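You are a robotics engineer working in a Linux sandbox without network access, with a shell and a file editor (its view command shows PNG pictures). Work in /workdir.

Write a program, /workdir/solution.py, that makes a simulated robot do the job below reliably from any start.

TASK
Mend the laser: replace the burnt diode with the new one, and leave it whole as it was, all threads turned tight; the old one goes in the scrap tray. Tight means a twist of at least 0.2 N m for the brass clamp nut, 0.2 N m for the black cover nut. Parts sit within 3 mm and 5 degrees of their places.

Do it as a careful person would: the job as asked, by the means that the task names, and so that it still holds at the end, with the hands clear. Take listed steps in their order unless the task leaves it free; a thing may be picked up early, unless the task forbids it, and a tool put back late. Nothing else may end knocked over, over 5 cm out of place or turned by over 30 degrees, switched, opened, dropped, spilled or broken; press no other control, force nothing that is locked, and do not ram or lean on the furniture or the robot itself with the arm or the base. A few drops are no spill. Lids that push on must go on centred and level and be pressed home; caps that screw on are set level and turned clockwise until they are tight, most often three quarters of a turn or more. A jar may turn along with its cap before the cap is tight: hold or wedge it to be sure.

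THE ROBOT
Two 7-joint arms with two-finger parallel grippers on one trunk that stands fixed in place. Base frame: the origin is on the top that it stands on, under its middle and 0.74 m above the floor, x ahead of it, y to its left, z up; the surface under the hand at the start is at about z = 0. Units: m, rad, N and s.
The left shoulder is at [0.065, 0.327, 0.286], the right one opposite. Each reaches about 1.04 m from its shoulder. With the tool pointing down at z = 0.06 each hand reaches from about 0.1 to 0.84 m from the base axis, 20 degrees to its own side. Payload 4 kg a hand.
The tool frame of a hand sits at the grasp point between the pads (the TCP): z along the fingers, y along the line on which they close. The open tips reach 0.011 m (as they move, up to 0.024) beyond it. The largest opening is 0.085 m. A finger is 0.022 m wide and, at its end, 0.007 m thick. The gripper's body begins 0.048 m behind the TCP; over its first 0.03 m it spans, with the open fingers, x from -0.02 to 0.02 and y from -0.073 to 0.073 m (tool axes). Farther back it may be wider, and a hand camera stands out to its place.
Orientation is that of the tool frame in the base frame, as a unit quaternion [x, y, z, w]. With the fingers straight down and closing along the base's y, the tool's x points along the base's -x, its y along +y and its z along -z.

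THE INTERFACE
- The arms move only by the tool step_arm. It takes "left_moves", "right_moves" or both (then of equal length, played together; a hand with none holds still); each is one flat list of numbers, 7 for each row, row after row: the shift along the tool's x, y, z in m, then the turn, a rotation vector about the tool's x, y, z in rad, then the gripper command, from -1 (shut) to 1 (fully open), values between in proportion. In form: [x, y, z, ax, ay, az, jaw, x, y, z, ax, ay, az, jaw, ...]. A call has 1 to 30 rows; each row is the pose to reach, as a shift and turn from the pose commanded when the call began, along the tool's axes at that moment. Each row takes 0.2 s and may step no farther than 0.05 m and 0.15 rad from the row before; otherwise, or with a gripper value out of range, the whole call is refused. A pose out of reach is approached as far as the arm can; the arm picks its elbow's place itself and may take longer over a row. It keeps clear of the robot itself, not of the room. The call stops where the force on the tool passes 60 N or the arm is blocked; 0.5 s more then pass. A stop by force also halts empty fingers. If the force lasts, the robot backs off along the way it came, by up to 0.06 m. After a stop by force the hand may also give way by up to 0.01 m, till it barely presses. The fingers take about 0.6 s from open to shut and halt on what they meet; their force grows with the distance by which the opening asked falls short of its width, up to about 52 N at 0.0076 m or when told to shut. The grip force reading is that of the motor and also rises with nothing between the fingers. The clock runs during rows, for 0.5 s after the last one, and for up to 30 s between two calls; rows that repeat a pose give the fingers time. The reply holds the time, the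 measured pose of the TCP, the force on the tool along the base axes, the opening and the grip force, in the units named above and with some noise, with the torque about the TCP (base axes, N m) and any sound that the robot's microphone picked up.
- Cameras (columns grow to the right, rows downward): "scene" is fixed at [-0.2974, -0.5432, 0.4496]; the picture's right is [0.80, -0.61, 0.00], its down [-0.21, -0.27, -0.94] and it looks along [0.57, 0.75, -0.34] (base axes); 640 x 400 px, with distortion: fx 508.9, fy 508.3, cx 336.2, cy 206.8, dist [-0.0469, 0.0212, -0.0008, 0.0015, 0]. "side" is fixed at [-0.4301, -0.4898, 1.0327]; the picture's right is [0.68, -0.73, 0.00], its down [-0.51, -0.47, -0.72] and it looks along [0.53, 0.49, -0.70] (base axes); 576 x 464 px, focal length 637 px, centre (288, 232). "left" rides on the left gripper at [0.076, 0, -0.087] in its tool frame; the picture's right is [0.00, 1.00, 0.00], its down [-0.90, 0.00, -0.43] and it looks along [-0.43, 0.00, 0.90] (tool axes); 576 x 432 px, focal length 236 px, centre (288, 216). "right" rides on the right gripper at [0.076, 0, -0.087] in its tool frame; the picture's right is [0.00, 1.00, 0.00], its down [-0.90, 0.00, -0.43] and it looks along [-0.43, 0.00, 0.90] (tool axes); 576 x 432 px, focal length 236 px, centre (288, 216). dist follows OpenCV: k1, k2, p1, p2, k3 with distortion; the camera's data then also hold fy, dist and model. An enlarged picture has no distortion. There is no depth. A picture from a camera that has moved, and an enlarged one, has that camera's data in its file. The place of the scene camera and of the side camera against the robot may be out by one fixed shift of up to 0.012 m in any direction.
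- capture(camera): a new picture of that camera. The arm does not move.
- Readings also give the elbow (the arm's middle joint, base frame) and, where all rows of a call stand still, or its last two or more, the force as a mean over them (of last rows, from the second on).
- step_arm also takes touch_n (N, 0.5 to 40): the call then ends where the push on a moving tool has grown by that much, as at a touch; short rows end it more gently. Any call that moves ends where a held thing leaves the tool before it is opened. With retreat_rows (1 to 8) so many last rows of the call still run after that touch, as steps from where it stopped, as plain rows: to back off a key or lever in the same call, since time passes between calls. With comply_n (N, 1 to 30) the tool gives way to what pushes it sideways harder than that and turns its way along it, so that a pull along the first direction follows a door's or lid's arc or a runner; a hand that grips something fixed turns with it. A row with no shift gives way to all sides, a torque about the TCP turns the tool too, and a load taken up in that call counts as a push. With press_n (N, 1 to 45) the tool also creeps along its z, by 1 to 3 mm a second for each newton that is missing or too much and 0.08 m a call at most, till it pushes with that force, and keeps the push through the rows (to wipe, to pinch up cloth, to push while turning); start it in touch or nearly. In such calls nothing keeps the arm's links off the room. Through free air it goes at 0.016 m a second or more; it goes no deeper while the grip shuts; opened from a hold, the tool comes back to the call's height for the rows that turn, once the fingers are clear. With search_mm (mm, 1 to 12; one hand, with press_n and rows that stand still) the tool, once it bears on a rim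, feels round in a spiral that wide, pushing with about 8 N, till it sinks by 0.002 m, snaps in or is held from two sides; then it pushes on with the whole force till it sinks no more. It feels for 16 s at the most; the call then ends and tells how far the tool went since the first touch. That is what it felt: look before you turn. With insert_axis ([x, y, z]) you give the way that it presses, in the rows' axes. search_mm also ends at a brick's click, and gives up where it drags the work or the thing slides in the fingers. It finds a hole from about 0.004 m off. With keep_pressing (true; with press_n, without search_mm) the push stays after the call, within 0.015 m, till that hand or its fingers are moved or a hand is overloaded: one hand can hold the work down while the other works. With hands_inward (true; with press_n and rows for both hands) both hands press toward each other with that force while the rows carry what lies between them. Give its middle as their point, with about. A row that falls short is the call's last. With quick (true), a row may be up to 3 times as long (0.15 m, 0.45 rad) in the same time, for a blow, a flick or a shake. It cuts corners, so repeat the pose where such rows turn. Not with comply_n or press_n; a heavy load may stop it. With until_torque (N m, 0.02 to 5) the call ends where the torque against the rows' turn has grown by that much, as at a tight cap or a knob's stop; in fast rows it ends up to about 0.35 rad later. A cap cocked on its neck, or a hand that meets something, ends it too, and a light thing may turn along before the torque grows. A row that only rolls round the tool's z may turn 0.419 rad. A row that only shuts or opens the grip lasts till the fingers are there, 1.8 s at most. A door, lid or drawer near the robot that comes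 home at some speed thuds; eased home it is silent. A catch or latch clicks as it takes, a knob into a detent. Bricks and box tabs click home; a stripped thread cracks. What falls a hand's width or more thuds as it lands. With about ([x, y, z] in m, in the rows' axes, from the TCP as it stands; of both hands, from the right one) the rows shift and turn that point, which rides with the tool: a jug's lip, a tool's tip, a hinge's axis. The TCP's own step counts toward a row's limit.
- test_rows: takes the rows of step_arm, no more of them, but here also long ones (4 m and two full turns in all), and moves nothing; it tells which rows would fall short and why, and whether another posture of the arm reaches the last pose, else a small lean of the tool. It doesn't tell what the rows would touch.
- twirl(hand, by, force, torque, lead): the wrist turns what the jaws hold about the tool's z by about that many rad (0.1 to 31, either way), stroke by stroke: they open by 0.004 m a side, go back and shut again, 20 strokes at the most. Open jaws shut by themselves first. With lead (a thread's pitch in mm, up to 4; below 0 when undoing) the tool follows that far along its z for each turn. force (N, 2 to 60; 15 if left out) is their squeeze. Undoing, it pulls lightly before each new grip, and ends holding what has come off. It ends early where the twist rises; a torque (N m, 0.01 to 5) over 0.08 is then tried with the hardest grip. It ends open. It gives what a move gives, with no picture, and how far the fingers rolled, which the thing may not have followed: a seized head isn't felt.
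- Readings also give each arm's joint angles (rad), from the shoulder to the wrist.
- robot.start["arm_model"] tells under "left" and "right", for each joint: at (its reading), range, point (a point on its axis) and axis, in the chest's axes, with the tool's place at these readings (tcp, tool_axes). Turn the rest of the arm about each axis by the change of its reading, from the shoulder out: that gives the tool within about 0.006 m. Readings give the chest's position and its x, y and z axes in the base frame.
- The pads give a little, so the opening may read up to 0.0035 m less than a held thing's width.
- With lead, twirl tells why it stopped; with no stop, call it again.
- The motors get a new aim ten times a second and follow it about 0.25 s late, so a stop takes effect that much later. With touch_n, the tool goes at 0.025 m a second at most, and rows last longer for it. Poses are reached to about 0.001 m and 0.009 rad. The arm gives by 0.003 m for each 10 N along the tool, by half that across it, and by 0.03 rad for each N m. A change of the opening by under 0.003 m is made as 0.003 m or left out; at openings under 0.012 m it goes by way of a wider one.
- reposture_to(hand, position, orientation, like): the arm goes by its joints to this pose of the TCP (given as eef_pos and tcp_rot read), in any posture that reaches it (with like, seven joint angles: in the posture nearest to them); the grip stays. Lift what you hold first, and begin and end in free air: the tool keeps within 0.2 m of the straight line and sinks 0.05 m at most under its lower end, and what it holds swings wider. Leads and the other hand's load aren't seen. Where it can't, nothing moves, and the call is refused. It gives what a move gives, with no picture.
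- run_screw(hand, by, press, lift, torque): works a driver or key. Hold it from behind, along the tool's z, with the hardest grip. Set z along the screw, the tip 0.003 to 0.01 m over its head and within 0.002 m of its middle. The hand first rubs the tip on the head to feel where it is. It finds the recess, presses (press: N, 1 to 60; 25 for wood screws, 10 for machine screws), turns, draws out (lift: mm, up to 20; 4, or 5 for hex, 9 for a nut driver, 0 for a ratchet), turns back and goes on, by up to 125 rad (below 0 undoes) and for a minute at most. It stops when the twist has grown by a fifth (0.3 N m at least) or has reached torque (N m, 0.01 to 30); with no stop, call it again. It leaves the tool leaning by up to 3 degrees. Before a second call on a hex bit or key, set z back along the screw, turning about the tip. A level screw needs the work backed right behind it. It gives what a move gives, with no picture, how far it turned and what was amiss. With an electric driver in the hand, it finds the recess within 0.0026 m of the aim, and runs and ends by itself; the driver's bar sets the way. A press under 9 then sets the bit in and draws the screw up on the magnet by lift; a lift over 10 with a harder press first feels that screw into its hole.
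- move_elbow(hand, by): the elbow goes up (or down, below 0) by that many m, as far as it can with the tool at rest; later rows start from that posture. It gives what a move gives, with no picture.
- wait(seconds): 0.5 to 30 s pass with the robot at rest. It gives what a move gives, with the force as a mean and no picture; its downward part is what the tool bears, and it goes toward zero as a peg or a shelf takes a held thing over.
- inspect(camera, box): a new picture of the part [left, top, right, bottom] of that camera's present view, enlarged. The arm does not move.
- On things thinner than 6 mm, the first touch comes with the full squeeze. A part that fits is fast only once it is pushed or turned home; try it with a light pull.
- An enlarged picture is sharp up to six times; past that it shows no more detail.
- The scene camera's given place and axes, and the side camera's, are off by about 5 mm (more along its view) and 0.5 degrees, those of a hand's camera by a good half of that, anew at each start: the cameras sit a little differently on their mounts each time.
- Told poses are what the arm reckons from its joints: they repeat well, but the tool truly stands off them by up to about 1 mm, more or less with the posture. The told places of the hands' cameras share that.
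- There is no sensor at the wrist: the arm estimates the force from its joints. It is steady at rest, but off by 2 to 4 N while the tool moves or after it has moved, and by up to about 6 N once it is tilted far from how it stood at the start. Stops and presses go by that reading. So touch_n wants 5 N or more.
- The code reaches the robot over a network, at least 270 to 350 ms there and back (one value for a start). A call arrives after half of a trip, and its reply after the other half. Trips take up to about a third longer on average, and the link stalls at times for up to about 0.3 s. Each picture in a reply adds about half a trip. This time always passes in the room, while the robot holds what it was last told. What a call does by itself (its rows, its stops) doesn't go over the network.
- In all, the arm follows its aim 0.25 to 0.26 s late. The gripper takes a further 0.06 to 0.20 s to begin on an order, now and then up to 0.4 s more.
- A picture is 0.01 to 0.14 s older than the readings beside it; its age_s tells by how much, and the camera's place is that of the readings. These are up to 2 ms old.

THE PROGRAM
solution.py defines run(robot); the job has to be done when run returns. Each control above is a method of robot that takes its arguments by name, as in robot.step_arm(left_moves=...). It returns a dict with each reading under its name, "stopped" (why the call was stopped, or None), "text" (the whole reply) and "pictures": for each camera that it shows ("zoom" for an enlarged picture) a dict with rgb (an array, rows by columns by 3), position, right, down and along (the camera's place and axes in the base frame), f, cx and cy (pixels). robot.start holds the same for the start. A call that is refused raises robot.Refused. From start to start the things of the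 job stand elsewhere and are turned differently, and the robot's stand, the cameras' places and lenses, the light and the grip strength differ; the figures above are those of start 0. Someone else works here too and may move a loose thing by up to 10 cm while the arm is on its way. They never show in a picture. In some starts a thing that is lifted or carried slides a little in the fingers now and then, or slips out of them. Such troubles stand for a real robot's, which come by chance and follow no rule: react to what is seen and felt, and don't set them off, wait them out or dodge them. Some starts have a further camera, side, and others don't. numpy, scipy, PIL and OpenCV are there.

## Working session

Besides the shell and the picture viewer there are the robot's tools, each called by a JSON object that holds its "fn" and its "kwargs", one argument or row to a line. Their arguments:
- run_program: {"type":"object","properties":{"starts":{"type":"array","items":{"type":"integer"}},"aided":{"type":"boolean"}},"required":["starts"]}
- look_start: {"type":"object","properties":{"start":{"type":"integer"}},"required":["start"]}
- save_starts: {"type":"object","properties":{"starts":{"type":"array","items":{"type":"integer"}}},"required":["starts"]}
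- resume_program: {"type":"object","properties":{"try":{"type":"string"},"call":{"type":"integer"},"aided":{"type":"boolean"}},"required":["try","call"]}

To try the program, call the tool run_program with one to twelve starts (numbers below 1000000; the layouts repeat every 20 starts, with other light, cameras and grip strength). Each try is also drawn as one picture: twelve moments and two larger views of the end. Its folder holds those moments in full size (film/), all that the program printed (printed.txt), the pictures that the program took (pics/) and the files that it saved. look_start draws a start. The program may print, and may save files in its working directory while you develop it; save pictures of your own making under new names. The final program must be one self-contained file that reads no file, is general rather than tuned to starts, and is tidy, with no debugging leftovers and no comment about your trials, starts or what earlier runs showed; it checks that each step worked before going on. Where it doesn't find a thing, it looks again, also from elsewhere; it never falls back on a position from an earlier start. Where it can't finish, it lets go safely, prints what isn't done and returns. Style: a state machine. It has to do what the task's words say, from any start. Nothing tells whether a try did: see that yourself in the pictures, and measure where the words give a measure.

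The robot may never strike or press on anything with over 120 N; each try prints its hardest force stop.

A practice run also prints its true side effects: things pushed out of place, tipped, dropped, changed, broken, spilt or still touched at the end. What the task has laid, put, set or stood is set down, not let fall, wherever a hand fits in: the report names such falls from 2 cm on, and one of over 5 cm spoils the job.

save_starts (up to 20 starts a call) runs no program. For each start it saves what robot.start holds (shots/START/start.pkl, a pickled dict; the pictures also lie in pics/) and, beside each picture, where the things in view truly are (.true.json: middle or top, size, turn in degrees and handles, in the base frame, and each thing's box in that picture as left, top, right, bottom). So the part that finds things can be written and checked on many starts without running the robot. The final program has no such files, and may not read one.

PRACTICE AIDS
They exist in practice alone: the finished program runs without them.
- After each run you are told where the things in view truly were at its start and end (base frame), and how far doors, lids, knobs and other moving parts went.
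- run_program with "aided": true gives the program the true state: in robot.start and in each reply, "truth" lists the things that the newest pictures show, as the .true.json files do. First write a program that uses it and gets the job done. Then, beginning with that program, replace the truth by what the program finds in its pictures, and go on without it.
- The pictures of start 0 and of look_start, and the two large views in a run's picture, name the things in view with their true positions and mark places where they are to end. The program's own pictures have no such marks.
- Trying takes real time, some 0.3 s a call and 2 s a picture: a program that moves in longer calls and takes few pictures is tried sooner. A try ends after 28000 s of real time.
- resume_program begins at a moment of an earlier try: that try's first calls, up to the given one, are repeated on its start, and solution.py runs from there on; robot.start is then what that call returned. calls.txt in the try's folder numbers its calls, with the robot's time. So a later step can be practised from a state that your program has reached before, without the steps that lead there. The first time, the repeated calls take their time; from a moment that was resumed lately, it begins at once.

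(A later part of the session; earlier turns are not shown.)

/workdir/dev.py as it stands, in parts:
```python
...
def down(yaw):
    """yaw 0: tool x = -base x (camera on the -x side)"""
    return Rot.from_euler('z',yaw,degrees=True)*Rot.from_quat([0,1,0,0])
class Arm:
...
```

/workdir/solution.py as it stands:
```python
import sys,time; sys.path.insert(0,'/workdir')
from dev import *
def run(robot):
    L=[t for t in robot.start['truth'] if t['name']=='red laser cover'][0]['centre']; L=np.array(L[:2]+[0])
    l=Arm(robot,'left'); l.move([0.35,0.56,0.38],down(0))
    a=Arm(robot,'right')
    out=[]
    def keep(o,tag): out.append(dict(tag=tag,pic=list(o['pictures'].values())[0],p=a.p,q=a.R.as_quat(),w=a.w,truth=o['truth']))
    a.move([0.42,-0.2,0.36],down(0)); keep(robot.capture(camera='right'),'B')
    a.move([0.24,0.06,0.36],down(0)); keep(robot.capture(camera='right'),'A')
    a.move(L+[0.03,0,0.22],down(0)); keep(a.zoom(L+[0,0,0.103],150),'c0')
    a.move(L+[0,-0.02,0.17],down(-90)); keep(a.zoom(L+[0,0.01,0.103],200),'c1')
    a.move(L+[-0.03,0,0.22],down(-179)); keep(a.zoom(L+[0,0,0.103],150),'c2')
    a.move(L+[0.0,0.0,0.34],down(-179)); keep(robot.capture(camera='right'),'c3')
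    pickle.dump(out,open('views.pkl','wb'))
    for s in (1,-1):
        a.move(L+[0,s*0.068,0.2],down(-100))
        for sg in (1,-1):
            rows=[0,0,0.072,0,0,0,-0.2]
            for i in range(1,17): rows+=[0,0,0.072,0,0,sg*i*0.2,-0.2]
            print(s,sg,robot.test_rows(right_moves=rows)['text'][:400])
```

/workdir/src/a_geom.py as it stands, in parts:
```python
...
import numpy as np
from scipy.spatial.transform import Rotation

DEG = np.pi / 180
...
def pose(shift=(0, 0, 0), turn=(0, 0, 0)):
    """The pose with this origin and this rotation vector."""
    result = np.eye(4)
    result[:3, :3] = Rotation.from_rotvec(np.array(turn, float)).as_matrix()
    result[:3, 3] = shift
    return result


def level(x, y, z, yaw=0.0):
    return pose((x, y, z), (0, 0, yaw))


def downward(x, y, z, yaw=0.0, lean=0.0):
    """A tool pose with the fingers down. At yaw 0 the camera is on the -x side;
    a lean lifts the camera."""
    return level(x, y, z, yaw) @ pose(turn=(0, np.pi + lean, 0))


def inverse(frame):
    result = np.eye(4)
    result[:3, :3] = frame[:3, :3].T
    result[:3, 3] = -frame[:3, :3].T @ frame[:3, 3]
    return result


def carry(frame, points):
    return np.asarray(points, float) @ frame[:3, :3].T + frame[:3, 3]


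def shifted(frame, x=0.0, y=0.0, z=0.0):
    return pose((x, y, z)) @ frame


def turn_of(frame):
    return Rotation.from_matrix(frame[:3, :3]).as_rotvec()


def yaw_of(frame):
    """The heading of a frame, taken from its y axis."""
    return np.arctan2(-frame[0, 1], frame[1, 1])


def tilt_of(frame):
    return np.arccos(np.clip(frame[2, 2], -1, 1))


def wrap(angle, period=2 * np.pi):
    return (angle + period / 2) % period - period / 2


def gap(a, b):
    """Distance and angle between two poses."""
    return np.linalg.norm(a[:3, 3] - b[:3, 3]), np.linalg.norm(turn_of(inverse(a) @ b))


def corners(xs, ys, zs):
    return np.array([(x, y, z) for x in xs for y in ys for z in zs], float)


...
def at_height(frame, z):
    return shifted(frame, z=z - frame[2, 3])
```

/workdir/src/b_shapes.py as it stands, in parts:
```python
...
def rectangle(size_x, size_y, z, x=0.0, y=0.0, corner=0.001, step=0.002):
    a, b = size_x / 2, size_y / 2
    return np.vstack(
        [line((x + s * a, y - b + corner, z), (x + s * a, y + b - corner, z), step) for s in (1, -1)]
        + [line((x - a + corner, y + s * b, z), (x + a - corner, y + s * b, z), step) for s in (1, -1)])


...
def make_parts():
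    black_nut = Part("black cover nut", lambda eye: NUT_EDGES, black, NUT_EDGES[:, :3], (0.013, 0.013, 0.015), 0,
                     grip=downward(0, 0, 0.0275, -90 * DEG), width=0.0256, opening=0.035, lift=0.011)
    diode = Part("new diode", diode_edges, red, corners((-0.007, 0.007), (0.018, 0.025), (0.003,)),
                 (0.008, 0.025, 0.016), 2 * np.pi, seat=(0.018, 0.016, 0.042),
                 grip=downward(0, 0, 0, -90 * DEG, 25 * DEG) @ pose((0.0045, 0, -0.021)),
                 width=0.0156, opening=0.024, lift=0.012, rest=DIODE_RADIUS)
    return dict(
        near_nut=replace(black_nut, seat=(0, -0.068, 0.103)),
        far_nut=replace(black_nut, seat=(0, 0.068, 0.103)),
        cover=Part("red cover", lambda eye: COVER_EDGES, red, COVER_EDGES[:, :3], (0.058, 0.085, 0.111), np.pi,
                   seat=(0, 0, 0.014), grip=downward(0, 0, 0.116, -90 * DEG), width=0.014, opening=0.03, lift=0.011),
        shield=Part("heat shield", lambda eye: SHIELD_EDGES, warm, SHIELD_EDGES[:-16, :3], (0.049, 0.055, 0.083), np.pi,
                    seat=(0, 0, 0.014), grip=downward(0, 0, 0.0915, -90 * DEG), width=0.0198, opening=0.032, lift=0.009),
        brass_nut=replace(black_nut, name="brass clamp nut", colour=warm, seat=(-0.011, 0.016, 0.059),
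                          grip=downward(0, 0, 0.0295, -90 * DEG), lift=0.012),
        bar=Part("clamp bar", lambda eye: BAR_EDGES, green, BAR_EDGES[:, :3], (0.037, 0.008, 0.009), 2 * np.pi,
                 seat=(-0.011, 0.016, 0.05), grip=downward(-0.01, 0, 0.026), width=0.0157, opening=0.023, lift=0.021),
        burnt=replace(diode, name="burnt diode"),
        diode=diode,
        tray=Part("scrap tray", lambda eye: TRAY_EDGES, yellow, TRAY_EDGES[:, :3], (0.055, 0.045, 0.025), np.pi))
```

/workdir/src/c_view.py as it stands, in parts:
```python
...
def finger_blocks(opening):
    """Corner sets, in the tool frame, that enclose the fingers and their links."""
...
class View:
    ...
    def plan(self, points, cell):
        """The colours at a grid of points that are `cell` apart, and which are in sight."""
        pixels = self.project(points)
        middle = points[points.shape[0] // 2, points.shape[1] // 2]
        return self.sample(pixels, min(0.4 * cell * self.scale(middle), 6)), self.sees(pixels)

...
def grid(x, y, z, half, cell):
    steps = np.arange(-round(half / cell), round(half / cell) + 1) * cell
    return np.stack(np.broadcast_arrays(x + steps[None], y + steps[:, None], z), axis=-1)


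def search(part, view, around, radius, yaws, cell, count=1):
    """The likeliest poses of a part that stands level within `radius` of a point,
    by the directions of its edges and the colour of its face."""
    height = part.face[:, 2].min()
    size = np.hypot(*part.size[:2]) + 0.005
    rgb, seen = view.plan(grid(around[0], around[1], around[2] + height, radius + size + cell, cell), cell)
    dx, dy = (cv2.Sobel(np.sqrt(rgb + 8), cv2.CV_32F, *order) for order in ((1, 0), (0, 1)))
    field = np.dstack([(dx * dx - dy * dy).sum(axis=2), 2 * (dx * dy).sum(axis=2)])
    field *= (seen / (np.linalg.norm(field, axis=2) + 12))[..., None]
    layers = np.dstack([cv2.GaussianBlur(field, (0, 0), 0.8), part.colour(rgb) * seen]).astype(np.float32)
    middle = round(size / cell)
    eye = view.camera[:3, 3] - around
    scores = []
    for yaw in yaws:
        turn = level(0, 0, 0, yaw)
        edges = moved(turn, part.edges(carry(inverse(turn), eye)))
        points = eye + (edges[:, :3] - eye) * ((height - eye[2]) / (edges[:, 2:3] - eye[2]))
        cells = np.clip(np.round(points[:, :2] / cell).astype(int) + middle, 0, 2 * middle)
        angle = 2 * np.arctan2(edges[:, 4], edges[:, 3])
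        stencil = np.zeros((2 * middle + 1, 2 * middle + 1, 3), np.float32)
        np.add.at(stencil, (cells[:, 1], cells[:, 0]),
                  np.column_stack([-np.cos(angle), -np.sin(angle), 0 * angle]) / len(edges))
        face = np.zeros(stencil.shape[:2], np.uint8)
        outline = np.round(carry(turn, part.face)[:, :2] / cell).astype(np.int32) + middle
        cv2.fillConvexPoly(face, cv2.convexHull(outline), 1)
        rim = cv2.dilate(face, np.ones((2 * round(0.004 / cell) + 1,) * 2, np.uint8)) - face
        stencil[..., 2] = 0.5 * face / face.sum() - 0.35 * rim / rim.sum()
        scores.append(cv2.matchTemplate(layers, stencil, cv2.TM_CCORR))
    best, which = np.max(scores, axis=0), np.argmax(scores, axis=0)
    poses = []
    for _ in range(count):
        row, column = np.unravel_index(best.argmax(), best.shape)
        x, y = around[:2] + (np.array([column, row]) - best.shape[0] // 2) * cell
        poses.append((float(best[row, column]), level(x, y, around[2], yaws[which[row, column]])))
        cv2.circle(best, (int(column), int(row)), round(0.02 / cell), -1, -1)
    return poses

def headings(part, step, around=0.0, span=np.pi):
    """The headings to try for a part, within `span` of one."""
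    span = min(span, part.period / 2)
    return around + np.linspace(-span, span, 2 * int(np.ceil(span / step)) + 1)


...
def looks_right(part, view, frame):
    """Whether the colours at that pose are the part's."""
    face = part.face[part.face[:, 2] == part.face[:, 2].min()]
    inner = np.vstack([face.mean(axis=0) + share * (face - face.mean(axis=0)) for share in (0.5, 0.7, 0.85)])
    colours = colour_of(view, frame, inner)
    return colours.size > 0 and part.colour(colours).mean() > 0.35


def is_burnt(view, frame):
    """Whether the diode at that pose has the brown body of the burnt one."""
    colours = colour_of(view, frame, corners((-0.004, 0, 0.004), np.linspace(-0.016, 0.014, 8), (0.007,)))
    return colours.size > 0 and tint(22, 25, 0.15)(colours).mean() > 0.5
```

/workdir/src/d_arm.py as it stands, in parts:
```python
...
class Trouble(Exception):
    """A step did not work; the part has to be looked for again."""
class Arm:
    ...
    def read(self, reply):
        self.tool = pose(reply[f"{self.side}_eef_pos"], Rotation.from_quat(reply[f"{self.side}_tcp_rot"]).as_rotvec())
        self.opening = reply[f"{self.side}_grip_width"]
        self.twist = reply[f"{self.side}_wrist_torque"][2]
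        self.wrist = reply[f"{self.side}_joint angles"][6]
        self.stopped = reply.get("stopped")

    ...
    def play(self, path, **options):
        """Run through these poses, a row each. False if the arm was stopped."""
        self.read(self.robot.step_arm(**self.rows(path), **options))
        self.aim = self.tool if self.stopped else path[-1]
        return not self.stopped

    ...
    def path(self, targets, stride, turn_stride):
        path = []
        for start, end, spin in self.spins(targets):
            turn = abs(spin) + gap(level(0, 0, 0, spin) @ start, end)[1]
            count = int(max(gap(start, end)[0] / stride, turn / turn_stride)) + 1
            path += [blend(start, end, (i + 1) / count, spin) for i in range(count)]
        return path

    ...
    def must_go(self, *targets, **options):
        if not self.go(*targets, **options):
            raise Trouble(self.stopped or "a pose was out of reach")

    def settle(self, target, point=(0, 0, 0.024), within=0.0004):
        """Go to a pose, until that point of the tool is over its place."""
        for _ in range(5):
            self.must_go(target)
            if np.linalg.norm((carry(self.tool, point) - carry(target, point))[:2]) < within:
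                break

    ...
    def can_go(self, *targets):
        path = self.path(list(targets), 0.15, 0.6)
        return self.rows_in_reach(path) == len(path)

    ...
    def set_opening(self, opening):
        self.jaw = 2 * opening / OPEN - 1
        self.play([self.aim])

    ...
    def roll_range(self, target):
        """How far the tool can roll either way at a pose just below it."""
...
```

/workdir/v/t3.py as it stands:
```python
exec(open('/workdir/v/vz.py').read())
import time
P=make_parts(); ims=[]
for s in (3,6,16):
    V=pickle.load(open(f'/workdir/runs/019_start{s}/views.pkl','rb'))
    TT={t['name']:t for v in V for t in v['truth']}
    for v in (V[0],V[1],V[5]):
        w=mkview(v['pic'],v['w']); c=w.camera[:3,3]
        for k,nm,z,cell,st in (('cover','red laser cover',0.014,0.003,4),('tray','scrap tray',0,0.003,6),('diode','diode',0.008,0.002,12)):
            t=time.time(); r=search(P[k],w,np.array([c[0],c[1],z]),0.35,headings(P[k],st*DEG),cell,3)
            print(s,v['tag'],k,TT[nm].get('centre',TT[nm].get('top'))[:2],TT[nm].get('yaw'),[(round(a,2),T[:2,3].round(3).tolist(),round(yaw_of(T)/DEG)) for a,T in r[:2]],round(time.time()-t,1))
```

```bash
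cd /workdir/src && python3 - <<'E'
s=open('c_view.py').read()
s=s.replace("""part.colour(rgb) * seen]).astype(np.float32)""","""part.colour(rgb) * seen, bench(rgb) * seen])""")
s=s.replace("2 * middle + 1, 3), np.float32)","2 * middle + 1, 4), np.float32)")
s=s.replace("""        np.add.at(stencil, (cells[:, 1], cells[:, 0]),
                  np.column_stack([-np.cos(angle), -np.sin(angle), 0 * angle]) / len(edges))
        face = np.zeros(stencil.shape[:2], np.uint8)
        outline = np.round(carry(turn, part.face)[:, :2] / cell).astype(np.int32) + middle
        cv2.fillConvexPoly(face, cv2.convexHull(outline), 1)
        rim = cv2.dilate(face, np.ones((2 * round(0.004 / cell) + 1,) * 2, np.uint8)) - face
        stencil[..., 2] = 0.5 * face / face.sum() - 0.35 * rim / rim.sum()
        scores.append(cv2.matchTemplate(layers, stencil, cv2.TM_CCORR))
""","""        np.add.at(stencil[..., :2], (cells[:, 1], cells[:, 0]),
                  np.column_stack([-np.cos(angle), -np.sin(angle)]) / len(edges))
        stencil[..., 2] = 0.45 * spot(np.round(carry(turn, part.face)[:, :2] / cell).astype(int) + middle)
        stencil[..., 3] = -0.4 * spot(cells)
        scores.append(cv2.matchTemplate(layers.astype(np.float32), stencil, cv2.TM_CCORR))
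""")
s=s.replace("""    scores = []
    for yaw in yaws:""","""
    def spot(outline):
        \"\"\"Weighs what lies within an outline against a band around it.\"\"\"
        inner = cv2.fillConvexPoly(np.zeros((2 * middle + 1,) * 2, np.uint8), cv2.convexHull(outline.astype(np.int32)), 1)
        band = cv2.dilate(inner, np.ones((2 * round(0.004 / cell) + 1,) * 2, np.uint8)) - inner
        return inner / inner.sum() - band / band.sum()

    scores = []
    for yaw in yaws:""")
s+='''
def recognise(part, view, guess, radius, span=np.pi, heights=(None,)):
    """The part's pose in this picture within `radius` and `span` of a guess, or None."""
    length = max(part.size[:2])
    cell = max(length / 36, radius / 60, 0.0005)
    yaws = headings(part, min(2.5 * cell / length, 0.2), yaw_of(guess), span)
    free = 1.0 if part.period else 0.0
    tight = (0.004, 0.004, 0.002, 0.01, 0.01, 0.1 * free)
    loose = (0.004, 0.004, 0.01, 0.15, 0.15, 0.1 * free)
    fits = []
    for slack in (tight, loose):
        if part.rest:
            slack = (*slack[:3], 0.15, 0, slack[5])
        for height in heights:
            around = guess[:3, 3] if height is None else np.array([*guess[:2, 3], height + part.rest])
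            for _, start in search(part, view, around, radius, yaws, cell, 2):
                frame, share, _ = align(part.edges, [view], start, slack)
                if share > 0.5 and looks_right(part, view, frame):
                    fits.append((share, frame))
                    if share > 0.72:
                        return frame
    return max(fits, key=lambda fit: fit[0])[1] if fits else None


def pose_in_hand(part, view, held):
    """The pose of a held part in the tool frame, starting from the one last known."""
    def slid(x, z, pitch):
        return pose((x, 0, 0.018 + z), (0, pitch, 0)) @ pose((0, 0, -0.018)) @ held

    across = np.abs(held[1, :3])
    slack = np.concatenate([0.004 - 0.0035 * across, 0.02 + 0.15 * across])
    slack[3:] *= (1, not part.rest, bool(part.period))
    best = (0.0, None)
    for x, z, pitch in itertools.product((0, 0.004, -0.004), (0, 0.004), (0, 0.12, -0.12, 0.27, -0.27)):
        frame, share, _ = align(part.edges, [view], view.tool @ slid(x, z, pitch), slack)
        if share > best[0] + 0.03:
            best = (share, inverse(view.tool) @ frame)
        if share > 0.72:
            break
    return best[1] if best[0] > 0.45 else None

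'''
open('c_view.py','w').write(s)
s=open('a_geom.py').read()
s=s.replace("from scipy.spatial.transform","from scipy.spatial import ConvexHull\nfrom scipy.spatial.transform")
open('a_geom.py','w').write(s)
E
cat > e_bench.py <<'E'

# ------------------------------------------------------------------- bench

CELL = 0.005
PLAN = grid(0.4, -0.1, 0.0, 0.55, CELL)


def box_mask(frame, half_x, half_y):
    local = np.abs(carry(inverse(frame), PLAN))
    return (local[..., 0] < half_x) & (local[..., 1] < half_y)


def count_within(mask, xs, ys):
    """For each cell of the plan, the area of the mask in a window around it."""
    (left, right), (low, high) = np.round(np.array([xs, ys]) / CELL).astype(int)
    return CELL ** 2 * cv2.boxFilter(mask.astype(np.float32), -1, (right - left + 1, high - low + 1),
                                     anchor=(-left, -low), normalize=False)


class Bench:
    """Where the bench top is bare, as seen from above."""

    def __init__(self):
        self.bare = np.zeros(PLAN.shape[:2], bool)
        self.taken = np.zeros(PLAN.shape[:2], bool)

    def add(self, view):
        rgb, seen = view.plan(PLAN, CELL)
        bare = cv2.medianBlur(bench(rgb).astype(np.float32), 3) > 0.5
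        self.bare |= seen & bare
        self.taken |= seen & ~bare

    def block(self, frame, half):
        self.taken |= box_mask(frame, half, half)

    def spot(self, part, yaw, parked, spared):
        """A pose on the bare top for a part, with room for the hand that sets it down."""
        low = self.taken | ~self.bare
        high = cv2.morphologyEx(low.astype(np.uint8), cv2.MORPH_OPEN, np.ones((25, 25), np.uint8)) > 0
        for other in parked:
            low |= box_mask(other.place, other.size[0] + 0.01, other.size[1] + 0.01)
            if other.size[2] > 0.05 > part.size[2]:
                high |= box_mask(other.place, *other.size[:2])
        for other in spared:
            low |= np.linalg.norm(PLAN[..., :2] - other.place[:2, 3], axis=2) < 0.06 + 0.4 * part.size[2]
        half_x, half_y = np.abs(level(0, 0, 0, yaw)[:2, :2]) @ part.size[:2]
        reach = np.linalg.norm(PLAN[..., :2] - SHOULDER, axis=2)
        wish = (0.45 + 1.5 * part.size[2], -0.48) if part.size[2] > 0.05 else (0.33, -0.15)
        cost = np.linalg.norm(PLAN[..., :2] - wish, axis=2) + 100 * ((reach < 0.31) | (reach > 0.72) | (PLAN[..., 0] < 0.2))
        for margin, weight in ((0.012, 20000), (0.03, 100)):
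            x, y = max(half_x, 0.02) + margin, half_y + margin
            cost += weight * count_within(low, (-x, x), (-y, y))
        cost += 1000 * count_within(high, (-0.08, 0.08), (-0.055 - 10 * part.rest, 0.115))
        x, y, _ = PLAN[np.unravel_index(cost.argmin(), cost.shape)]
        return level(x, y, part.rest, yaw)


def columns(points, height):
    """Points stacked from the bench top up to a height."""
    return np.vstack([np.column_stack([points[:, :2], np.full(len(points), z)])
                      for z in np.arange(height, 0, -0.007)])


def clutter_around(part, view):
    """Points for whatever lies on the bench next to a part."""
    points = grid(*part.place[:2, 3], 0.007, 0.04, 0.002)
    rgb, seen = view.plan(points, 0.002)
    taken = seen & (cv2.medianBlur(bench(rgb).astype(np.float32), 3) < 0.3)
    local = np.abs(carry(inverse(part.place), points))
    taken &= (local[..., 0] > part.size[0] + 0.0035) | (local[..., 1] > part.size[1] + 0.005)
    return columns(points[taken], 0.021)


def crowding(tool, opening, points):
    """How many of these points the hand would meet."""
    local = carry(inverse(tool), points)
    blocks = finger_blocks(opening) + [corners((-0.04, 0.04), (-0.04, 0.04), (-0.25, -0.05)),
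                                       corners((0, 0.1), (-0.025, 0.025), (-0.13, -0.068))]
    inside = np.zeros(len(points), bool)
    for block in blocks:
        faces = ConvexHull(block).equations
        inside |= (local @ faces[:, :3].T + faces[:, 3]).max(axis=1) < 0.001
    return int(inside.sum())

E
cat > f_job.py <<'E'

# --------------------------------------------------------------------- job

State = Enum("State", "CLEAR CALIBRATE SURVEY NEXT FIND GRASP LOOSEN LIFT PARK SCRAP FIT TIGHTEN CHECK DONE")
Goal = Enum("Goal", {"OFF": "take off", "SCRAP": "scrap", "ON": "put on"})

STEPS = ([(Goal.OFF, key) for key in ("near_nut", "far_nut", "cover", "shield", "brass_nut", "bar")]
         + [(Goal.SCRAP, "burnt")]
         + [(Goal.ON, key) for key in ("diode", "bar", "brass_nut", "shield", "cover", "far_nut", "near_nut")])
LOOKOUTS = [downward(x, y, 0.36, yaw * DEG) for x, y, yaw in (
    (0.22, 0.1, -10), (0.44, -0.27, -30), (0.27, -0.1, -170), (0.34, 0.12, -170), (0.2, 0.14, -90),
    (0.4, 0.25, -20), (0.5, -0.2, -170), (0.4, -0.42, -100))]
CLEARANCE = 0.135               # what is carried passes over the laser at this height
LEAD = 0.001 / (2 * np.pi)      # rise of a nut for each rad
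THREAD = 38.0                   # turn of a nut from its seat to the end of its thread
TIGHT = 0.32                    # N m
TRIES = 7                       # for each step


class Job:
    def __init__(self, robot):
        self.robot = robot
        self.arm = Arm(robot, "right")
        self.bench = Bench()
        self.parts = make_parts()
        self.laser = None
        self.todo = list(STEPS)
        self.goal = self.part = None
        self.held = None        # pose of the part in the tool frame, while it is in the hand
        self.view = None        # the picture in which the part was last found
        self.troubles = 0

    # ---- getting about

    def route(self, target):
        """Poses that lead to above a target, clear of the laser, the mast and the leaflet."""
        below = 0.025 if self.held is None else max(self.held[2, 3] + self.part.rest, 0.025)
        height = CLEARANCE + below
        start = at_height(self.arm.aim, max(self.arm.aim[2, 3], height))
        end = at_height(target, max(target[2, 3], height))
        (x0, y0, z0), (x1, y1, z1) = start[:3, 3], end[:3, 3]
        way = [start]
        if abs(y1 - y0) > 0.15 or gap(start, end)[1] > 0.5 and min(x0, x1) < 0.14:
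            lane = max(min(x0, x1), 0.29 if min(y0, y1) < -0.15 else 0.22)
            if not 0.14 < x0 < lane + 0.05:
                way.append(shifted(start, x=lane - x0))
            if not 0.14 < x1 < lane + 0.05:
                way.append(shifted(end, x=lane - x1, z=max(z0 - z1, 0) * (z0 > 0.3)))
        return way + [end]

    def travel(self, target):
        self.arm.must_go(*self.route(target))
        self.check_grip()

    def check_grip(self):
        if self.held is not None and abs(self.arm.opening - self.part.width) > 0.003:
            raise Trouble(f"the {self.part.name} is not in the fingers")

    def home(self, part):
        return self.laser @ pose(part.seat)

    # ---- seeing

    def look_at(self, part, frame, margin):
        return self.arm.look(carry(frame, (0, 0, part.face[:, 2].min() * (not part.rest))),
                             max(part.size[:2]) + margin)

    def is_it(self, part, view, frame):
        """Tells apart things of one shape."""
        if part.rest:
            return is_burnt(view, frame) == (part is self.parts["burnt"])
        twins = [other for other in self.parts.values()
                 if other is not part and other.name == part.name and other.place is not None]
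        return all(gap(other.place, frame)[0] > 0.015 for other in twins)

    def see(self, part, guess, radius, span=np.pi, heights=(None,)):
        """Look for a part near a guess from where the hand is, and note its pose."""
        view = self.look_at(part, guess, radius + 0.008)
        frame = recognise(part, view, guess, radius, span, heights)
        if frame is None or not self.is_it(part, view, frame):
            return False
        if part.period and part.place is not None:
            turns = round((yaw_of(part.place) - yaw_of(frame)) / part.period)
            frame = frame @ level(0, 0, 0, turns * part.period)
        part.place, self.view = frame, view
        return True

    def scan(self, part, view, heights=(0.0,)):
        """Try the likeliest places for a part in a wide picture."""
        length = max(part.size[:2])
        cell = np.clip(length / 12, 0.0015, 0.003)
        yaws = headings(part, 2.5 * cell / length)
        radius = min(view.camera[2, 3], 0.33)
        guesses = [guess for height in heights for guess in
                   search(part, view, np.array([*view.camera[:2, 3], height + part.rest]), radius, yaws, cell, 4)]
        guesses = sorted((guess for guess in guesses if guess[0] > 0.5), key=lambda guess: -guess[0])
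        return any(self.see(part, guess, 0.012, 0.35) for _, guess in guesses[:4])

    def hunt(self, part, heights=(0.0,)):
        """Look for a part around its last place, then from every lookout."""
        spots = list(LOOKOUTS)
        if part.place is not None:
            spots.sort(key=lambda spot: gap(spot, part.place)[0])
            x, y = part.place[:2, 3]
            spots = [downward(x, y, 0.2 + part.size[2], yaw * DEG) for yaw in (-100, -10, -190)] + spots
        for spot in spots:
            if self.arm.can_go(*self.route(spot)):
                self.travel(spot)
                if self.scan(part, self.arm.look(), heights):
                    return
        raise Trouble(f"the {part.name} is nowhere to be seen")

    def measure_held(self):
        self.check_grip()
        view = self.look_at(self.part, self.arm.tool @ self.held, 0.008)
        held = pose_in_hand(self.part, view, self.held)
        if held is not None:
            self.held = held
        self.part.place = view.tool @ self.held

    # ---- states

    def clear(self):
        """Put the left arm out of the way."""
        left = Arm(self.robot, "left")
        left.go(at_height(left.aim, 0.38), downward(0.35, 0.56, 0.38))
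        self.arm.must_go(at_height(self.arm.aim, 0.36))
        return State.CALIBRATE

    def calibrate(self):
        """Find the laser, and with it the error in the mounting of the hand camera."""
        cover = self.parts["cover"]
        self.hunt(cover, (cover.seat[2],))
        start = level(*cover.place[:2, 3], cover.seat[2], wrap(yaw_of(cover.place), np.pi))
        views = []
        for x, y, z, yaw in ((0.035, 0.02, 0.23, -10), (0.03, -0.07, 0.2, -25), (0, -0.03, 0.2, -90), (-0.01, 0, 0.21, -170)):
            spot = downward(start[0, 3] + x, start[1, 3] + y, z, yaw * DEG)
            if self.arm.go(spot) and self.arm.go(spot):
                views.append(self.look_at(cover, start, 0.0))
        if len(views) < 3:
            raise Trouble("the laser cannot be seen from all sides")
        frame, share, mount = align(cover.edges, views, start, (0.01, 0.01, 0, 0, 0, 0.1),
                                    (0.008, 0.005, 0.003, 0.0018, 0.001, 0.0006), [0.004] * 3 + [0.008] * 3)
        if share < 0.55:
            raise Trouble("the pictures of the laser do not agree")
        self.arm.mount = self.arm.mount @ mount
        self.laser = at_height(frame, 0.0)
        for part in self.parts.values():
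            if part.seat and part is not self.parts["diode"]:
                part.place = self.home(part)
        return State.SURVEY

    def survey(self):
        """Map the bare bench top, and find the tray and the new diode."""
        wanted = [self.parts["tray"], self.parts["diode"]]
        for number, spot in enumerate(LOOKOUTS):
            self.travel(spot)
            view = self.arm.look()
            if number < 2:
                self.bench.add(view)
            wanted = [part for part in wanted if not self.scan(part, view)]
            if number and not wanted:
                return State.NEXT
        raise Trouble(f"the {wanted[0].name} is nowhere to be seen")

    def next(self):
        if not self.todo:
            return State.DONE
        self.goal, key = self.todo[0]
        self.part, self.troubles = self.parts[key], 0
        return State.FIND

    def find(self):
        part = self.part
        x, y = part.place[:2, 3]
        yaw = yaw_of(part.place @ part.grip) if part.period else -90 * DEG
        for spot in (downward(x, y, 0, yaw), downward(x, y, 0.2, -100 * DEG), downward(x + 0.06, y + 0.05, 0.25, -170 * DEG)):
            if self.arm.can_go(*self.route(spot)):
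                self.travel(at_height(spot, max(spot[2, 3], part.place[2, 3] + part.grip[2, 3] + 0.06)))
                break
        if not self.see(part, part.place, 0.02, 0.6):
            self.hunt(part, (0.0, part.seat[2] - part.rest))
        return State.GRASP

    def grips(self):
        """Ways to take the part, the best first, as tool poses in its frame."""
        part = self.part
        if not part.period:
            return [level(0, 0, 0, turn * DEG - yaw_of(part.place)) @ part.grip for turn in (0, -45, 45, -90, 80, 180)]
        if not part.rest:
            return [part.grip, part.grip @ level(0, 0, 0, np.pi)]
        if gap(part.place, self.home(part))[0] < 0.012:
            return [part.grip]
        points = np.vstack([clutter_around(part, self.view), self.obstacles()])
        rated = []
        for back, lean, along, up in itertools.product((0, 1), (25, 10, 0, 40, -12), (0, 0.007, -0.007, 0.014, -0.014), (0, 0.002)):
            grip = downward(0, along, up, (180 * back - 90) * DEG, lean * DEG) @ pose((0.0045 * lean / 25, 0, -0.0185 - lean * 1e-4))
            cost = crowding(part.place @ grip, part.opening, points) + 8 * (back or lean != 25 or along != 0 or up != 0)
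            rated.append((cost + 600 * abs(along) + 2000 * up + abs(lean - 15) / 20, grip))
        return [grip for _, grip in sorted(rated, key=lambda pair: pair[0])]

    def obstacles(self):
        """Points on the studs and on the tall parts."""
        points = [columns(carry(self.laser, corners((-0.003, 0.003), (-0.071, -0.065, 0.065, 0.071), (0,))), 0.115),
                  columns(carry(self.laser, corners(np.linspace(-0.04, 0.03, 8), np.linspace(-0.05, 0.04, 8), (0,))), 0.06)]
        for key in ("cover", "shield"):
            x, y, z = self.parts[key].size
            points.append(columns(carry(self.parts[key].place, rectangle(2 * x, 2 * y, 0, step=0.01)[:, :3]), z))
        return np.vstack(points)

    def standing(self):
        """The part's pose, with the height and the tilt that what it lies on allows."""
        part = self.part
        frame = part.place
        if part.rest:
            pitch = np.arcsin(frame[2, 1])
            pitch *= abs(pitch) > 0.08
            frame = level(*frame[:3, 3], np.arctan2(-frame[0, 1], frame[1, 1])) @ pose(turn=(pitch, 0, 0))
            supports = (part.rest * np.cos(pitch) + part.size[1] * abs(np.sin(pitch)), part.seat[2])
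        else:
            frame = level(*frame[:3, 3], yaw_of(frame)) if tilt_of(frame) < 0.06 else frame
            supports = (0.0, part.seat[2])
        height = min(supports, key=lambda z: abs(z - frame[2, 3]))
        return at_height(frame, height) if abs(height - frame[2, 3]) < 0.0035 else frame

    def grasp(self):
        part, arm = self.part, self.arm
        part.place = self.standing()
        for grip in self.grips():
            target = part.place @ grip
            if arm.can_go(*self.route(target), target):
                break
        else:
            raise Trouble(f"the {part.name} is out of reach")
        arm.set_opening(part.opening)
        before = part.place
        self.travel(shifted(target, z=0.03))
        arm.must_go(shifted(target, z=0.03), touch_n=15) if arm.aim[2, 3] < target[2, 3] else arm.must_go(shifted(target, z=0.03))
        if not self.see(part, before, 0.008, 0.25):
            raise Trouble(f"the {part.name} is no longer there")
        part.place = self.standing()
        if not part.period:
            part.place = part.place @ level(0, 0, 0, yaw_of(before) - yaw_of(part.place))
        if gap(before, part.place)[0] > 0.006:
            return State.GRASP
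        target = part.place @ grip
        arm.settle(shifted(target, z=0.02), within=0.0007)
        if not arm.go(target, stride=0.003, touch_n=10) and arm.tool[2, 3] > target[2, 3] + 0.005:
            raise Trouble(f"the fingers met something beside the {part.name}")
        arm.settle(at_height(target, arm.aim[2, 3]) if arm.stopped else target, within=0.0006)
        self.close(inverse(arm.tool) @ part.place)
        on_thread = not part.period and np.linalg.norm((part.place - self.home(part))[:2, 3]) < 0.004
        return State.LOOSEN if on_thread else State.LIFT

    def close(self, held):
        self.arm.set_opening(0.0)
        self.held = held
        self.held[1, 3] = 0.0
        self.check_grip()

    def release(self):
        self.part.place = self.arm.tool @ self.held
        self.arm.set_opening(self.part.opening)
        self.held = None

    def regrip_nut(self, axis, angle):
        """Let go of the nut, roll to that angle from the pose `axis`, and take it again."""
        arm, held = self.arm, self.held
        self.release()
        arm.play([at_height(arm.aim, axis[2, 3])])
        arm.roll(angle)
        arm.settle(level(*axis[:3, 3], yaw_of(arm.aim)) @ downward(0, 0, 0), within=0.0006)
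        self.close(held)

    def comes_off(self):
        """Pull lightly on the nut; whether it follows."""
        arm = self.arm
        start, height = arm.aim, arm.tool[2, 3]
        arm.play([at_height(start, height + 0.0035)] * 2)
        self.check_grip()
        return arm.tool[2, 3] > height + 0.0023

    def loosen(self):
        arm = self.arm
        axis = arm.aim
        first, last = arm.roll_range(axis)
        stroke, turned = first, 0.0
        while turned < 1.8 * THREAD:
            turned -= arm.roll(stroke, -stroke * LEAD)
            self.check_grip()
            if self.comes_off():
                return State.LIFT
            self.regrip_nut(shifted(axis, z=min(turned, THREAD) * LEAD), last - first)
            stroke = first - last
        raise Trouble(f"the {self.part.name} does not come off")

    def lift(self):
        arm = self.arm
        rise = self.part.lift + 0.008
        if not arm.go(shifted(arm.aim, z=rise), stride=0.004, touch_n=25):
            self.check_grip()
            raise Trouble(f"the {self.part.name} is stuck")
        self.check_grip()
        return {Goal.OFF: State.PARK, Goal.SCRAP: State.SCRAP, Goal.ON: State.FIT}[self.goal]

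    def set_down(self, place):
        """Stand the held part at a pose under the hand. False if something is in the way."""
        arm = self.arm
        hover = 0.015 + 0.3 * max(self.part.size[:2])
        arm.must_go(shifted(place, z=hover) @ inverse(self.held), stride=0.015)
        self.measure_held()
        target = place @ inverse(self.held)
        arm.must_go(shifted(target, z=hover))
        if not arm.go(shifted(target, z=0.004), stride=0.004, touch_n=10):
            self.check_grip()
        if abs(arm.sink(target, 0.006)) > 0.005:
            return False
        self.check_grip()
        self.release()
        arm.must_go(shifted(arm.aim, z=0.035), stride=0.01)
        return True

    def park(self):
        part = self.part
        yaw = 0.0 if part.rest or part.size[2] > 0.05 else wrap(-90 * DEG - yaw_of(inverse(self.held)))
        others = [other for other in self.parts.values() if other is not part and other.place is not None]
        for _ in range(4):
            place = self.bench.spot(part, yaw, others, [self.parts["tray"], self.parts["diode"]])
            target = place @ inverse(self.held)
            if self.arm.can_go(*self.route(target), target):
                self.travel(target)
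                if self.set_down(place):
                    return State.CHECK if self.goal is Goal.OFF else State.FIND
            self.bench.block(place, 0.02)
        raise Trouble(f"there is no room for the {part.name}")

    def tray_pose(self):
        """A pose for the burnt diode in the tray that the arm can reach."""
        tray = self.parts["tray"].place
        away = tray[:2, 3] - SHOULDER
        heading = np.arctan2(away[1], away[0])
        x, y = tray[:2, 3] + 0.008 * away / np.linalg.norm(away)
        obstacles = self.obstacles()
        for pitch, turn in itertools.product((0, 15, -20), (0, -25, 25, -50, 50, -75, 75, -110, 110, 180)):
            z = 0.004 + DIODE_RADIUS + 0.025 * np.sin(abs(pitch) * DEG)
            place = level(x, y, z, heading + (90 + turn) * DEG) @ pose(turn=(pitch * DEG, 0, 0))
            target = place @ inverse(self.held)
            if not crowding(target, self.part.opening, obstacles) and self.arm.can_go(*self.route(target), target):
                return place
        raise Trouble("the scrap tray is out of reach")

    def scrap(self):
        tray = self.parts["tray"]
        for _ in range(4):
            before, place = tray.place, self.tray_pose()
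            self.travel(place @ inverse(self.held))
            if not self.see(tray, before, 0.02, 0.4):
                self.hunt(tray)
            elif gap(before, tray.place)[0] < 0.008:
                if self.set_down(place):
                    return State.CHECK
        raise Trouble("the burnt diode cannot be laid in the tray")

    def fits_saddles(self):
        """Whether the fingers, as they hold the diode, go between the prongs of its saddles."""
        tool = inverse(self.held)
        lean = np.arctan2(tool[1, 2], -tool[2, 2])
        _, y, z = carry(tool, (-0.011, 0, 0.024))
        return (tool[1, 0] > 0 and 0.25 < lean < 0.55 and z < -0.002
                and y + z * np.tan(lean) > -0.0098 and y - z / np.tan(lean) < 0.0098)

    def fit(self):
        part, arm = self.part, self.arm
        home = self.home(part)
        if not part.period:
            home = level(*home[:3, 3], wrap(-100 * DEG - yaw_of(inverse(self.held)))) @ pose((0, 0, THREAD * LEAD))
        if part.rest and not self.fits_saddles():
            return State.PARK
        self.travel(home @ inverse(self.held))
        if part.size[2] > 0.05:
            self.measure_held()
            arm.must_go(at_height(home @ inverse(self.held), arm.aim[2, 3]))
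        hover = 0.009 if not part.period else part.lift + 0.004
        if not arm.go(shifted(home, z=hover) @ inverse(self.held), stride=0.005, touch_n=10):
            raise Trouble(f"something is in the way of the {part.name}")
        for x, y in ((0, 0), (0, 0), (0, 1), (0, -1), (1, 0), (-1, 0), (1.3, 1.3), (-1.3, -1.3), (1.3, -1.3), (-1.3, 1.3)):
            self.measure_held()
            if part.rest and not self.fits_saddles():
                return State.PARK
            target = shifted(home, x * 0.0009, y * 0.0009) @ inverse(self.held)
            arm.settle(shifted(target, z=hover), self.held[:3, 3])
            height = arm.sink(target, 0.004)
            self.check_grip()
            if height < 0.0016:
                if not part.period:
                    return State.TIGHTEN
                self.release()
                arm.must_go(shifted(arm.aim, z=0.035), stride=0.01)
                return State.CHECK
            arm.must_go(shifted(target, z=hover), stride=0.005)
        raise Trouble(f"the {part.name} does not go home")

    def turn_tight(self):
        """Turn the nut on in small steps; whether the twist reaches the mark."""
        twists = []
        for _ in range(18):
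            self.arm.roll(0.04)
            twists.append(self.arm.twist)
            if len(twists) >= 4 and np.mean(twists[-4:]) > TIGHT:
                return True
        return False

    def tighten(self):
        arm = self.arm
        axis = arm.aim
        first, last = arm.roll_range(axis)
        last -= 0.75
        stroke, turned, engaged = last, 0.0, False
        while turned < 1.8 * THREAD:
            if not engaged:
                arm.play([shifted(arm.aim, z=-0.002)])
            rate = 0.4 if turned + stroke < THREAD - 4 else 0.2
            angle = arm.roll(stroke, -stroke * LEAD, rate, until_torque=0.35)
            self.check_grip()
            if arm.stopped and self.turn_tight():
                if turned + angle < 0.7 * THREAD:
                    raise Trouble(f"the {self.part.name} binds on its thread")
                self.release()
                arm.must_go(shifted(arm.aim, z=0.035), stride=0.01)
                return State.CHECK
            turned += angle
            if not engaged:
                engaged = not self.comes_off()
                if not engaged and turned > 15:
                    raise Trouble(f"the {self.part.name} does not take its thread")
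            self.regrip_nut(shifted(axis, z=-min(turned, THREAD) * LEAD * engaged), first - last)
            stroke = last - first
        raise Trouble(f"the {self.part.name} does not come tight")

    def check(self):
        """See that the part is where this step should have left it."""
        part = self.part
        if not self.see(part, part.place, 0.012, 0.3):
            raise Trouble(f"the {part.name} is not where it was put")
        if self.goal is Goal.ON:
            off = inverse(self.home(part)) @ part.place
            if np.linalg.norm(off[:3, 3]) > 0.003 or tilt_of(off) > 5 * DEG:
                raise Trouble(f"the {part.name} does not sit right")
        self.todo.pop(0)
        return State.NEXT

    # ---- the machine

    def recover(self, state):
        """Where to go on after a trouble."""
        arm = self.arm
        if self.held is not None and abs(arm.opening - self.part.width) < 0.003:
            if state in (State.FIT, State.SCRAP):
                return State.PARK
            self.release()
        elif self.held is not None:
            self.part.place = level(*(arm.tool @ self.held)[:2, 3], self.part.place[2, 3], yaw_of(arm.tool @ self.held))
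            self.held = None
        arm.go(at_height(arm.aim, max(arm.aim[2, 3], CLEARANCE + 0.03)), stride=0.01)
        return State.FIND if self.part else state

    def run(self):
        state = State.CLEAR
        while state is not State.DONE and self.troubles < TRIES:
            try:
                state = getattr(self, state.name.lower())()
            except (Trouble, self.robot.Refused) as trouble:
                print(f"{state.name.lower()}: {trouble}")
                self.troubles += 1
                state = self.recover(state)
        self.arm.go(at_height(self.arm.aim, 0.3))
        for goal, key in self.todo:
            print(f"not done: {goal.value} the {self.parts[key].name}")
        if not self.todo:
            print("the laser is mended")


def run(robot):
    Job(robot).run()
E
cat > /workdir/src/z_dev.py <<'E'


# ======== development hooks
import pickle, os, time, sys, traceback
np.set_printoptions(precision=4, suppress=True, linewidth=200)
DEV = dict(n=0, job=None, truth={}, t=0.0, state='', call=0)
def _fmt(T): return f"({T[0,3]*1000:.1f},{T[1,3]*1000:.1f},{T[2,3]*1000:.1f}|y{yaw_of(T)/DEG:.1f} t{tilt_of(T)/DEG:.1f})"
_log = open('log.txt', 'w', buffering=1)
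def LOG(*a): print(f"[{DEV['call']} {DEV['t']:.0f}]", *a, file=_log)
_print = print
def print(*a, **k):
    _print(*a, **k)
    if 'file' not in k: LOG('PRINT', *a)
class _Robot:
    def __init__(s, r): s._r = r; s.start = r.start; s.Refused = r.Refused
    def __getattr__(s, name):
        def call(**kw):
            DEV['call'] += 1
            try: o = getattr(s._r, name)(**kw)
            except s.Refused as e:
                LOG('REFUSED', name, e); raise
            DEV['t'] = o.get('time_s', DEV['t']); DEV['o'] = o if 'right_eef_pos' in o else DEV.get('o')
            if name == 'test_rows' and 'short' in o['text']: LOG('    test', o['text'][:170].replace('right hand would fall short: ', ''))
            if o.get('stopped'): LOG('    stop', o['stopped'][:70], o.get('right_eef_pos'), o.get('right_ft_force'), o.get('right_wrist_torque'))
            if 'sound' in o['text'].lower() or 'microph' in o['text'].lower(): LOG('    SOUND', [l for l in o['text'].split('\n') if 'sound' in l.lower() or 'microph' in l.lower()])
            if 'truth' in o and o.get('pictures'): DEV['truth'] = o['truth']
            return o
        return call
_look = Arm.look
def look(self, point=None, radius=0.0):
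    v = _look(self, point, radius); DEV['n'] += 1; v.n = DEV['n']; j = DEV['job']
    os.makedirs('views', exist_ok=True)
    pic = dict(f=v.focal, cx=v.centre[0] + .5, cy=v.centre[1] + .5, right=v.told[:3, 0], down=v.told[:3, 1], along=v.told[:3, 2], position=v.told[:3, 3])
    pickle.dump(dict(pic=pic, jpg=cv2.imencode('.png', v.rgb.astype(np.uint8))[1], opening=v.opening, mount=self.mount, state=DEV['state'], truth=DEV['truth'], laser=j.laser,
                     part=[k for k, p in j.parts.items() if p is j.part], held=j.held, places={k: p.place for k, p in j.parts.items()}), open(f"views/{v.n:03d}.pkl", 'wb'))
    return v
Arm.look = look
_align = align
def align(*a, **k):
    r = _align(*a, **k); DEV.setdefault('shares', []).append(round(r[1], 2)); return r
def _near(part, T):
    names = {'red cover': 'red laser cover', 'heat shield': 'copper heat shield', 'clamp bar': 'green clamp bar', 'new diode': 'diode'}
    c = [t for t in DEV['truth'] if t['name'] == names.get(part.name, part.name) and 'centre' in t]
    if not c: return ''
    t = min(c, key=lambda t: np.linalg.norm(np.array(t['centre'][:2]) - T[:2, 3])); return f"truth {t['centre']} {t.get('yaw')} {t.get('tilt')}"
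_recognise = recognise
def recognise(part, view, guess, *a, **k):
    DEV['shares'] = []; r = _recognise(part, view, guess, *a, **k); j = DEV['job']
    off = ''
    if r is not None and j.laser is not None and part.seat and gap(r, j.home(part))[0] < 0.02: off = 'off' + _fmt(inverse(j.home(part)) @ r)
    LOG(f"  see#{view.n}", part.name, 'None guess ' + _fmt(guess) if r is None else _fmt(r), off, DEV['shares'], _near(part, guess if r is None else r)); return r
_pih = pose_in_hand
def pose_in_hand(part, view, held):
    DEV['shares'] = []; r = _pih(part, view, held)
    LOG(f"  held#{view.n}", part.name, None if r is None else 'change' + _fmt(inverse(held) @ r) + ' vs nominal' + _fmt(part.grip @ r), DEV['shares'][:8], 'w', view.opening); return r
_sink = Arm.sink
def sink(self, target, *a):
    r = _sink(self, target, *a); LOG(f"  sink {r*1000:.1f} lateral", (self.tool - target)[:2, 3] * 1000, DEV['o']['right_ft_force']); return r
Arm.sink = sink
_roll = Arm.roll
def roll(self, angle, *a, **k):
    r = _roll(self, angle, *a, **k); o = DEV['o']
    if self.jaw < -0.9: LOG(f"    roll {angle:.2f}->{r:.2f} z {self.tool[2,3]*1000:.1f} aim {self.aim[2,3]*1000:.1f} w {self.opening} tw {self.twist} q7 {self.wrist}", o['right_ft_force'], 'elb', o['right_elbow'][2])
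    return r
Arm.roll = roll
_co = Job.comes_off
def comes_off(self):
    z = self.arm.tool[2, 3]; r = _co(self); LOG(f"    pull {(self.arm.tool[2,3]-z)*1000:.1f}", DEV['o']['right_ft_force'][2], r); return r
Job.comes_off = comes_off
def _wrap_state(name):
    f = getattr(Job, name)
    def g(self):
        DEV['state'] = name; LOG(name.upper(), self.part.name if self.part else '', 'at', _fmt(self.arm.tool), 'w', self.arm.opening)
        if name == DEV.get('stop_at'): self.todo = []; return State.DONE
        r = f(self)
        if name == 'calibrate': LOG('  laser', _fmt(self.laser), 'mount', self.arm.mount[:3, 3] * 1000, turn_of(self.arm.mount) / DEG, DEV['shares'][-1], _near(self.parts['cover'], self.laser))
        return r
    setattr(Job, name, g)
for _s in State:
    if _s is not State.DONE: _wrap_state(_s.name.lower())
def run(robot):
    j = DEV['job'] = Job(_Robot(robot))
    if os.path.exists('/workdir/devcfg.py'): exec(open('/workdir/devcfg.py').read(), globals(), dict(j=j))
    try: j.run()
    except Exception:
        print(traceback.format_exc()[-900:])
    print('time', DEV['t'], 'calls', DEV['call'], 'pics', DEV['n'], 'cpu', round(time.process_time()))
E
cat > /workdir/build.sh <<'E'
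#!/bin/bash
# build.sh [dev]
cd /workdir; cat src/[a-y]_*.py > solution.py; [ "$1" = dev ] && cat src/z_dev.py >> solution.py; python3 -m py_compile solution.py && wc -l solution.py
E
chmod +x /workdir/build.sh; cd /workdir; echo "DEV['stop_at']='next'" > devcfg.py; ./build.sh dev; python3 v/t3.py | grep diode
```

```text
1268 solution.py
3 B diode [0.147, -0.071] 54.0 [(0.47, [0.291, -0.083], 0), (0.45, [0.219, 0.075], 0)] 4.8
3 A diode [0.147, -0.071] 54.0 [(0.94, [0.146, -0.071], 144), (0.61, [0.222, 0.279], 0)] 4.8
3 c3 diode [0.147, -0.071] 54.0 [(0.98, [0.145, -0.066], 144), (0.61, [0.069, 0.086], -180)] 5.9
6 B diode [0.065, 0.146] -81.0 [(0.51, [0.288, -0.132], 0), (0.49, [0.288, -0.098], -180)] 5.9
6 A diode [0.065, 0.146] -81.0 [(0.78, [0.06, 0.147], 12), (0.64, [0.088, 0.221], 0)] 6.0
6 c3 diode [0.065, 0.146] -81.0 [(0.57, [0.074, 0.205], 0), (0.55, [0.092, 0.221], 84)] 6.1
16 B diode [0.421, -0.012] 121.0 [(0.87, [0.418, -0.018], -144), (0.56, [0.522, -0.094], 0)] 5.6
16 A diode [0.421, -0.012] 121.0 [(0.64, [0.397, 0.166], -84), (0.59, [0.423, -0.018], -156)] 5.0
16 c3 diode [0.421, -0.012] 121.0 [(0.97, [0.422, -0.008], -156), (0.59, [0.22, -0.01], -180)] 5.1
```

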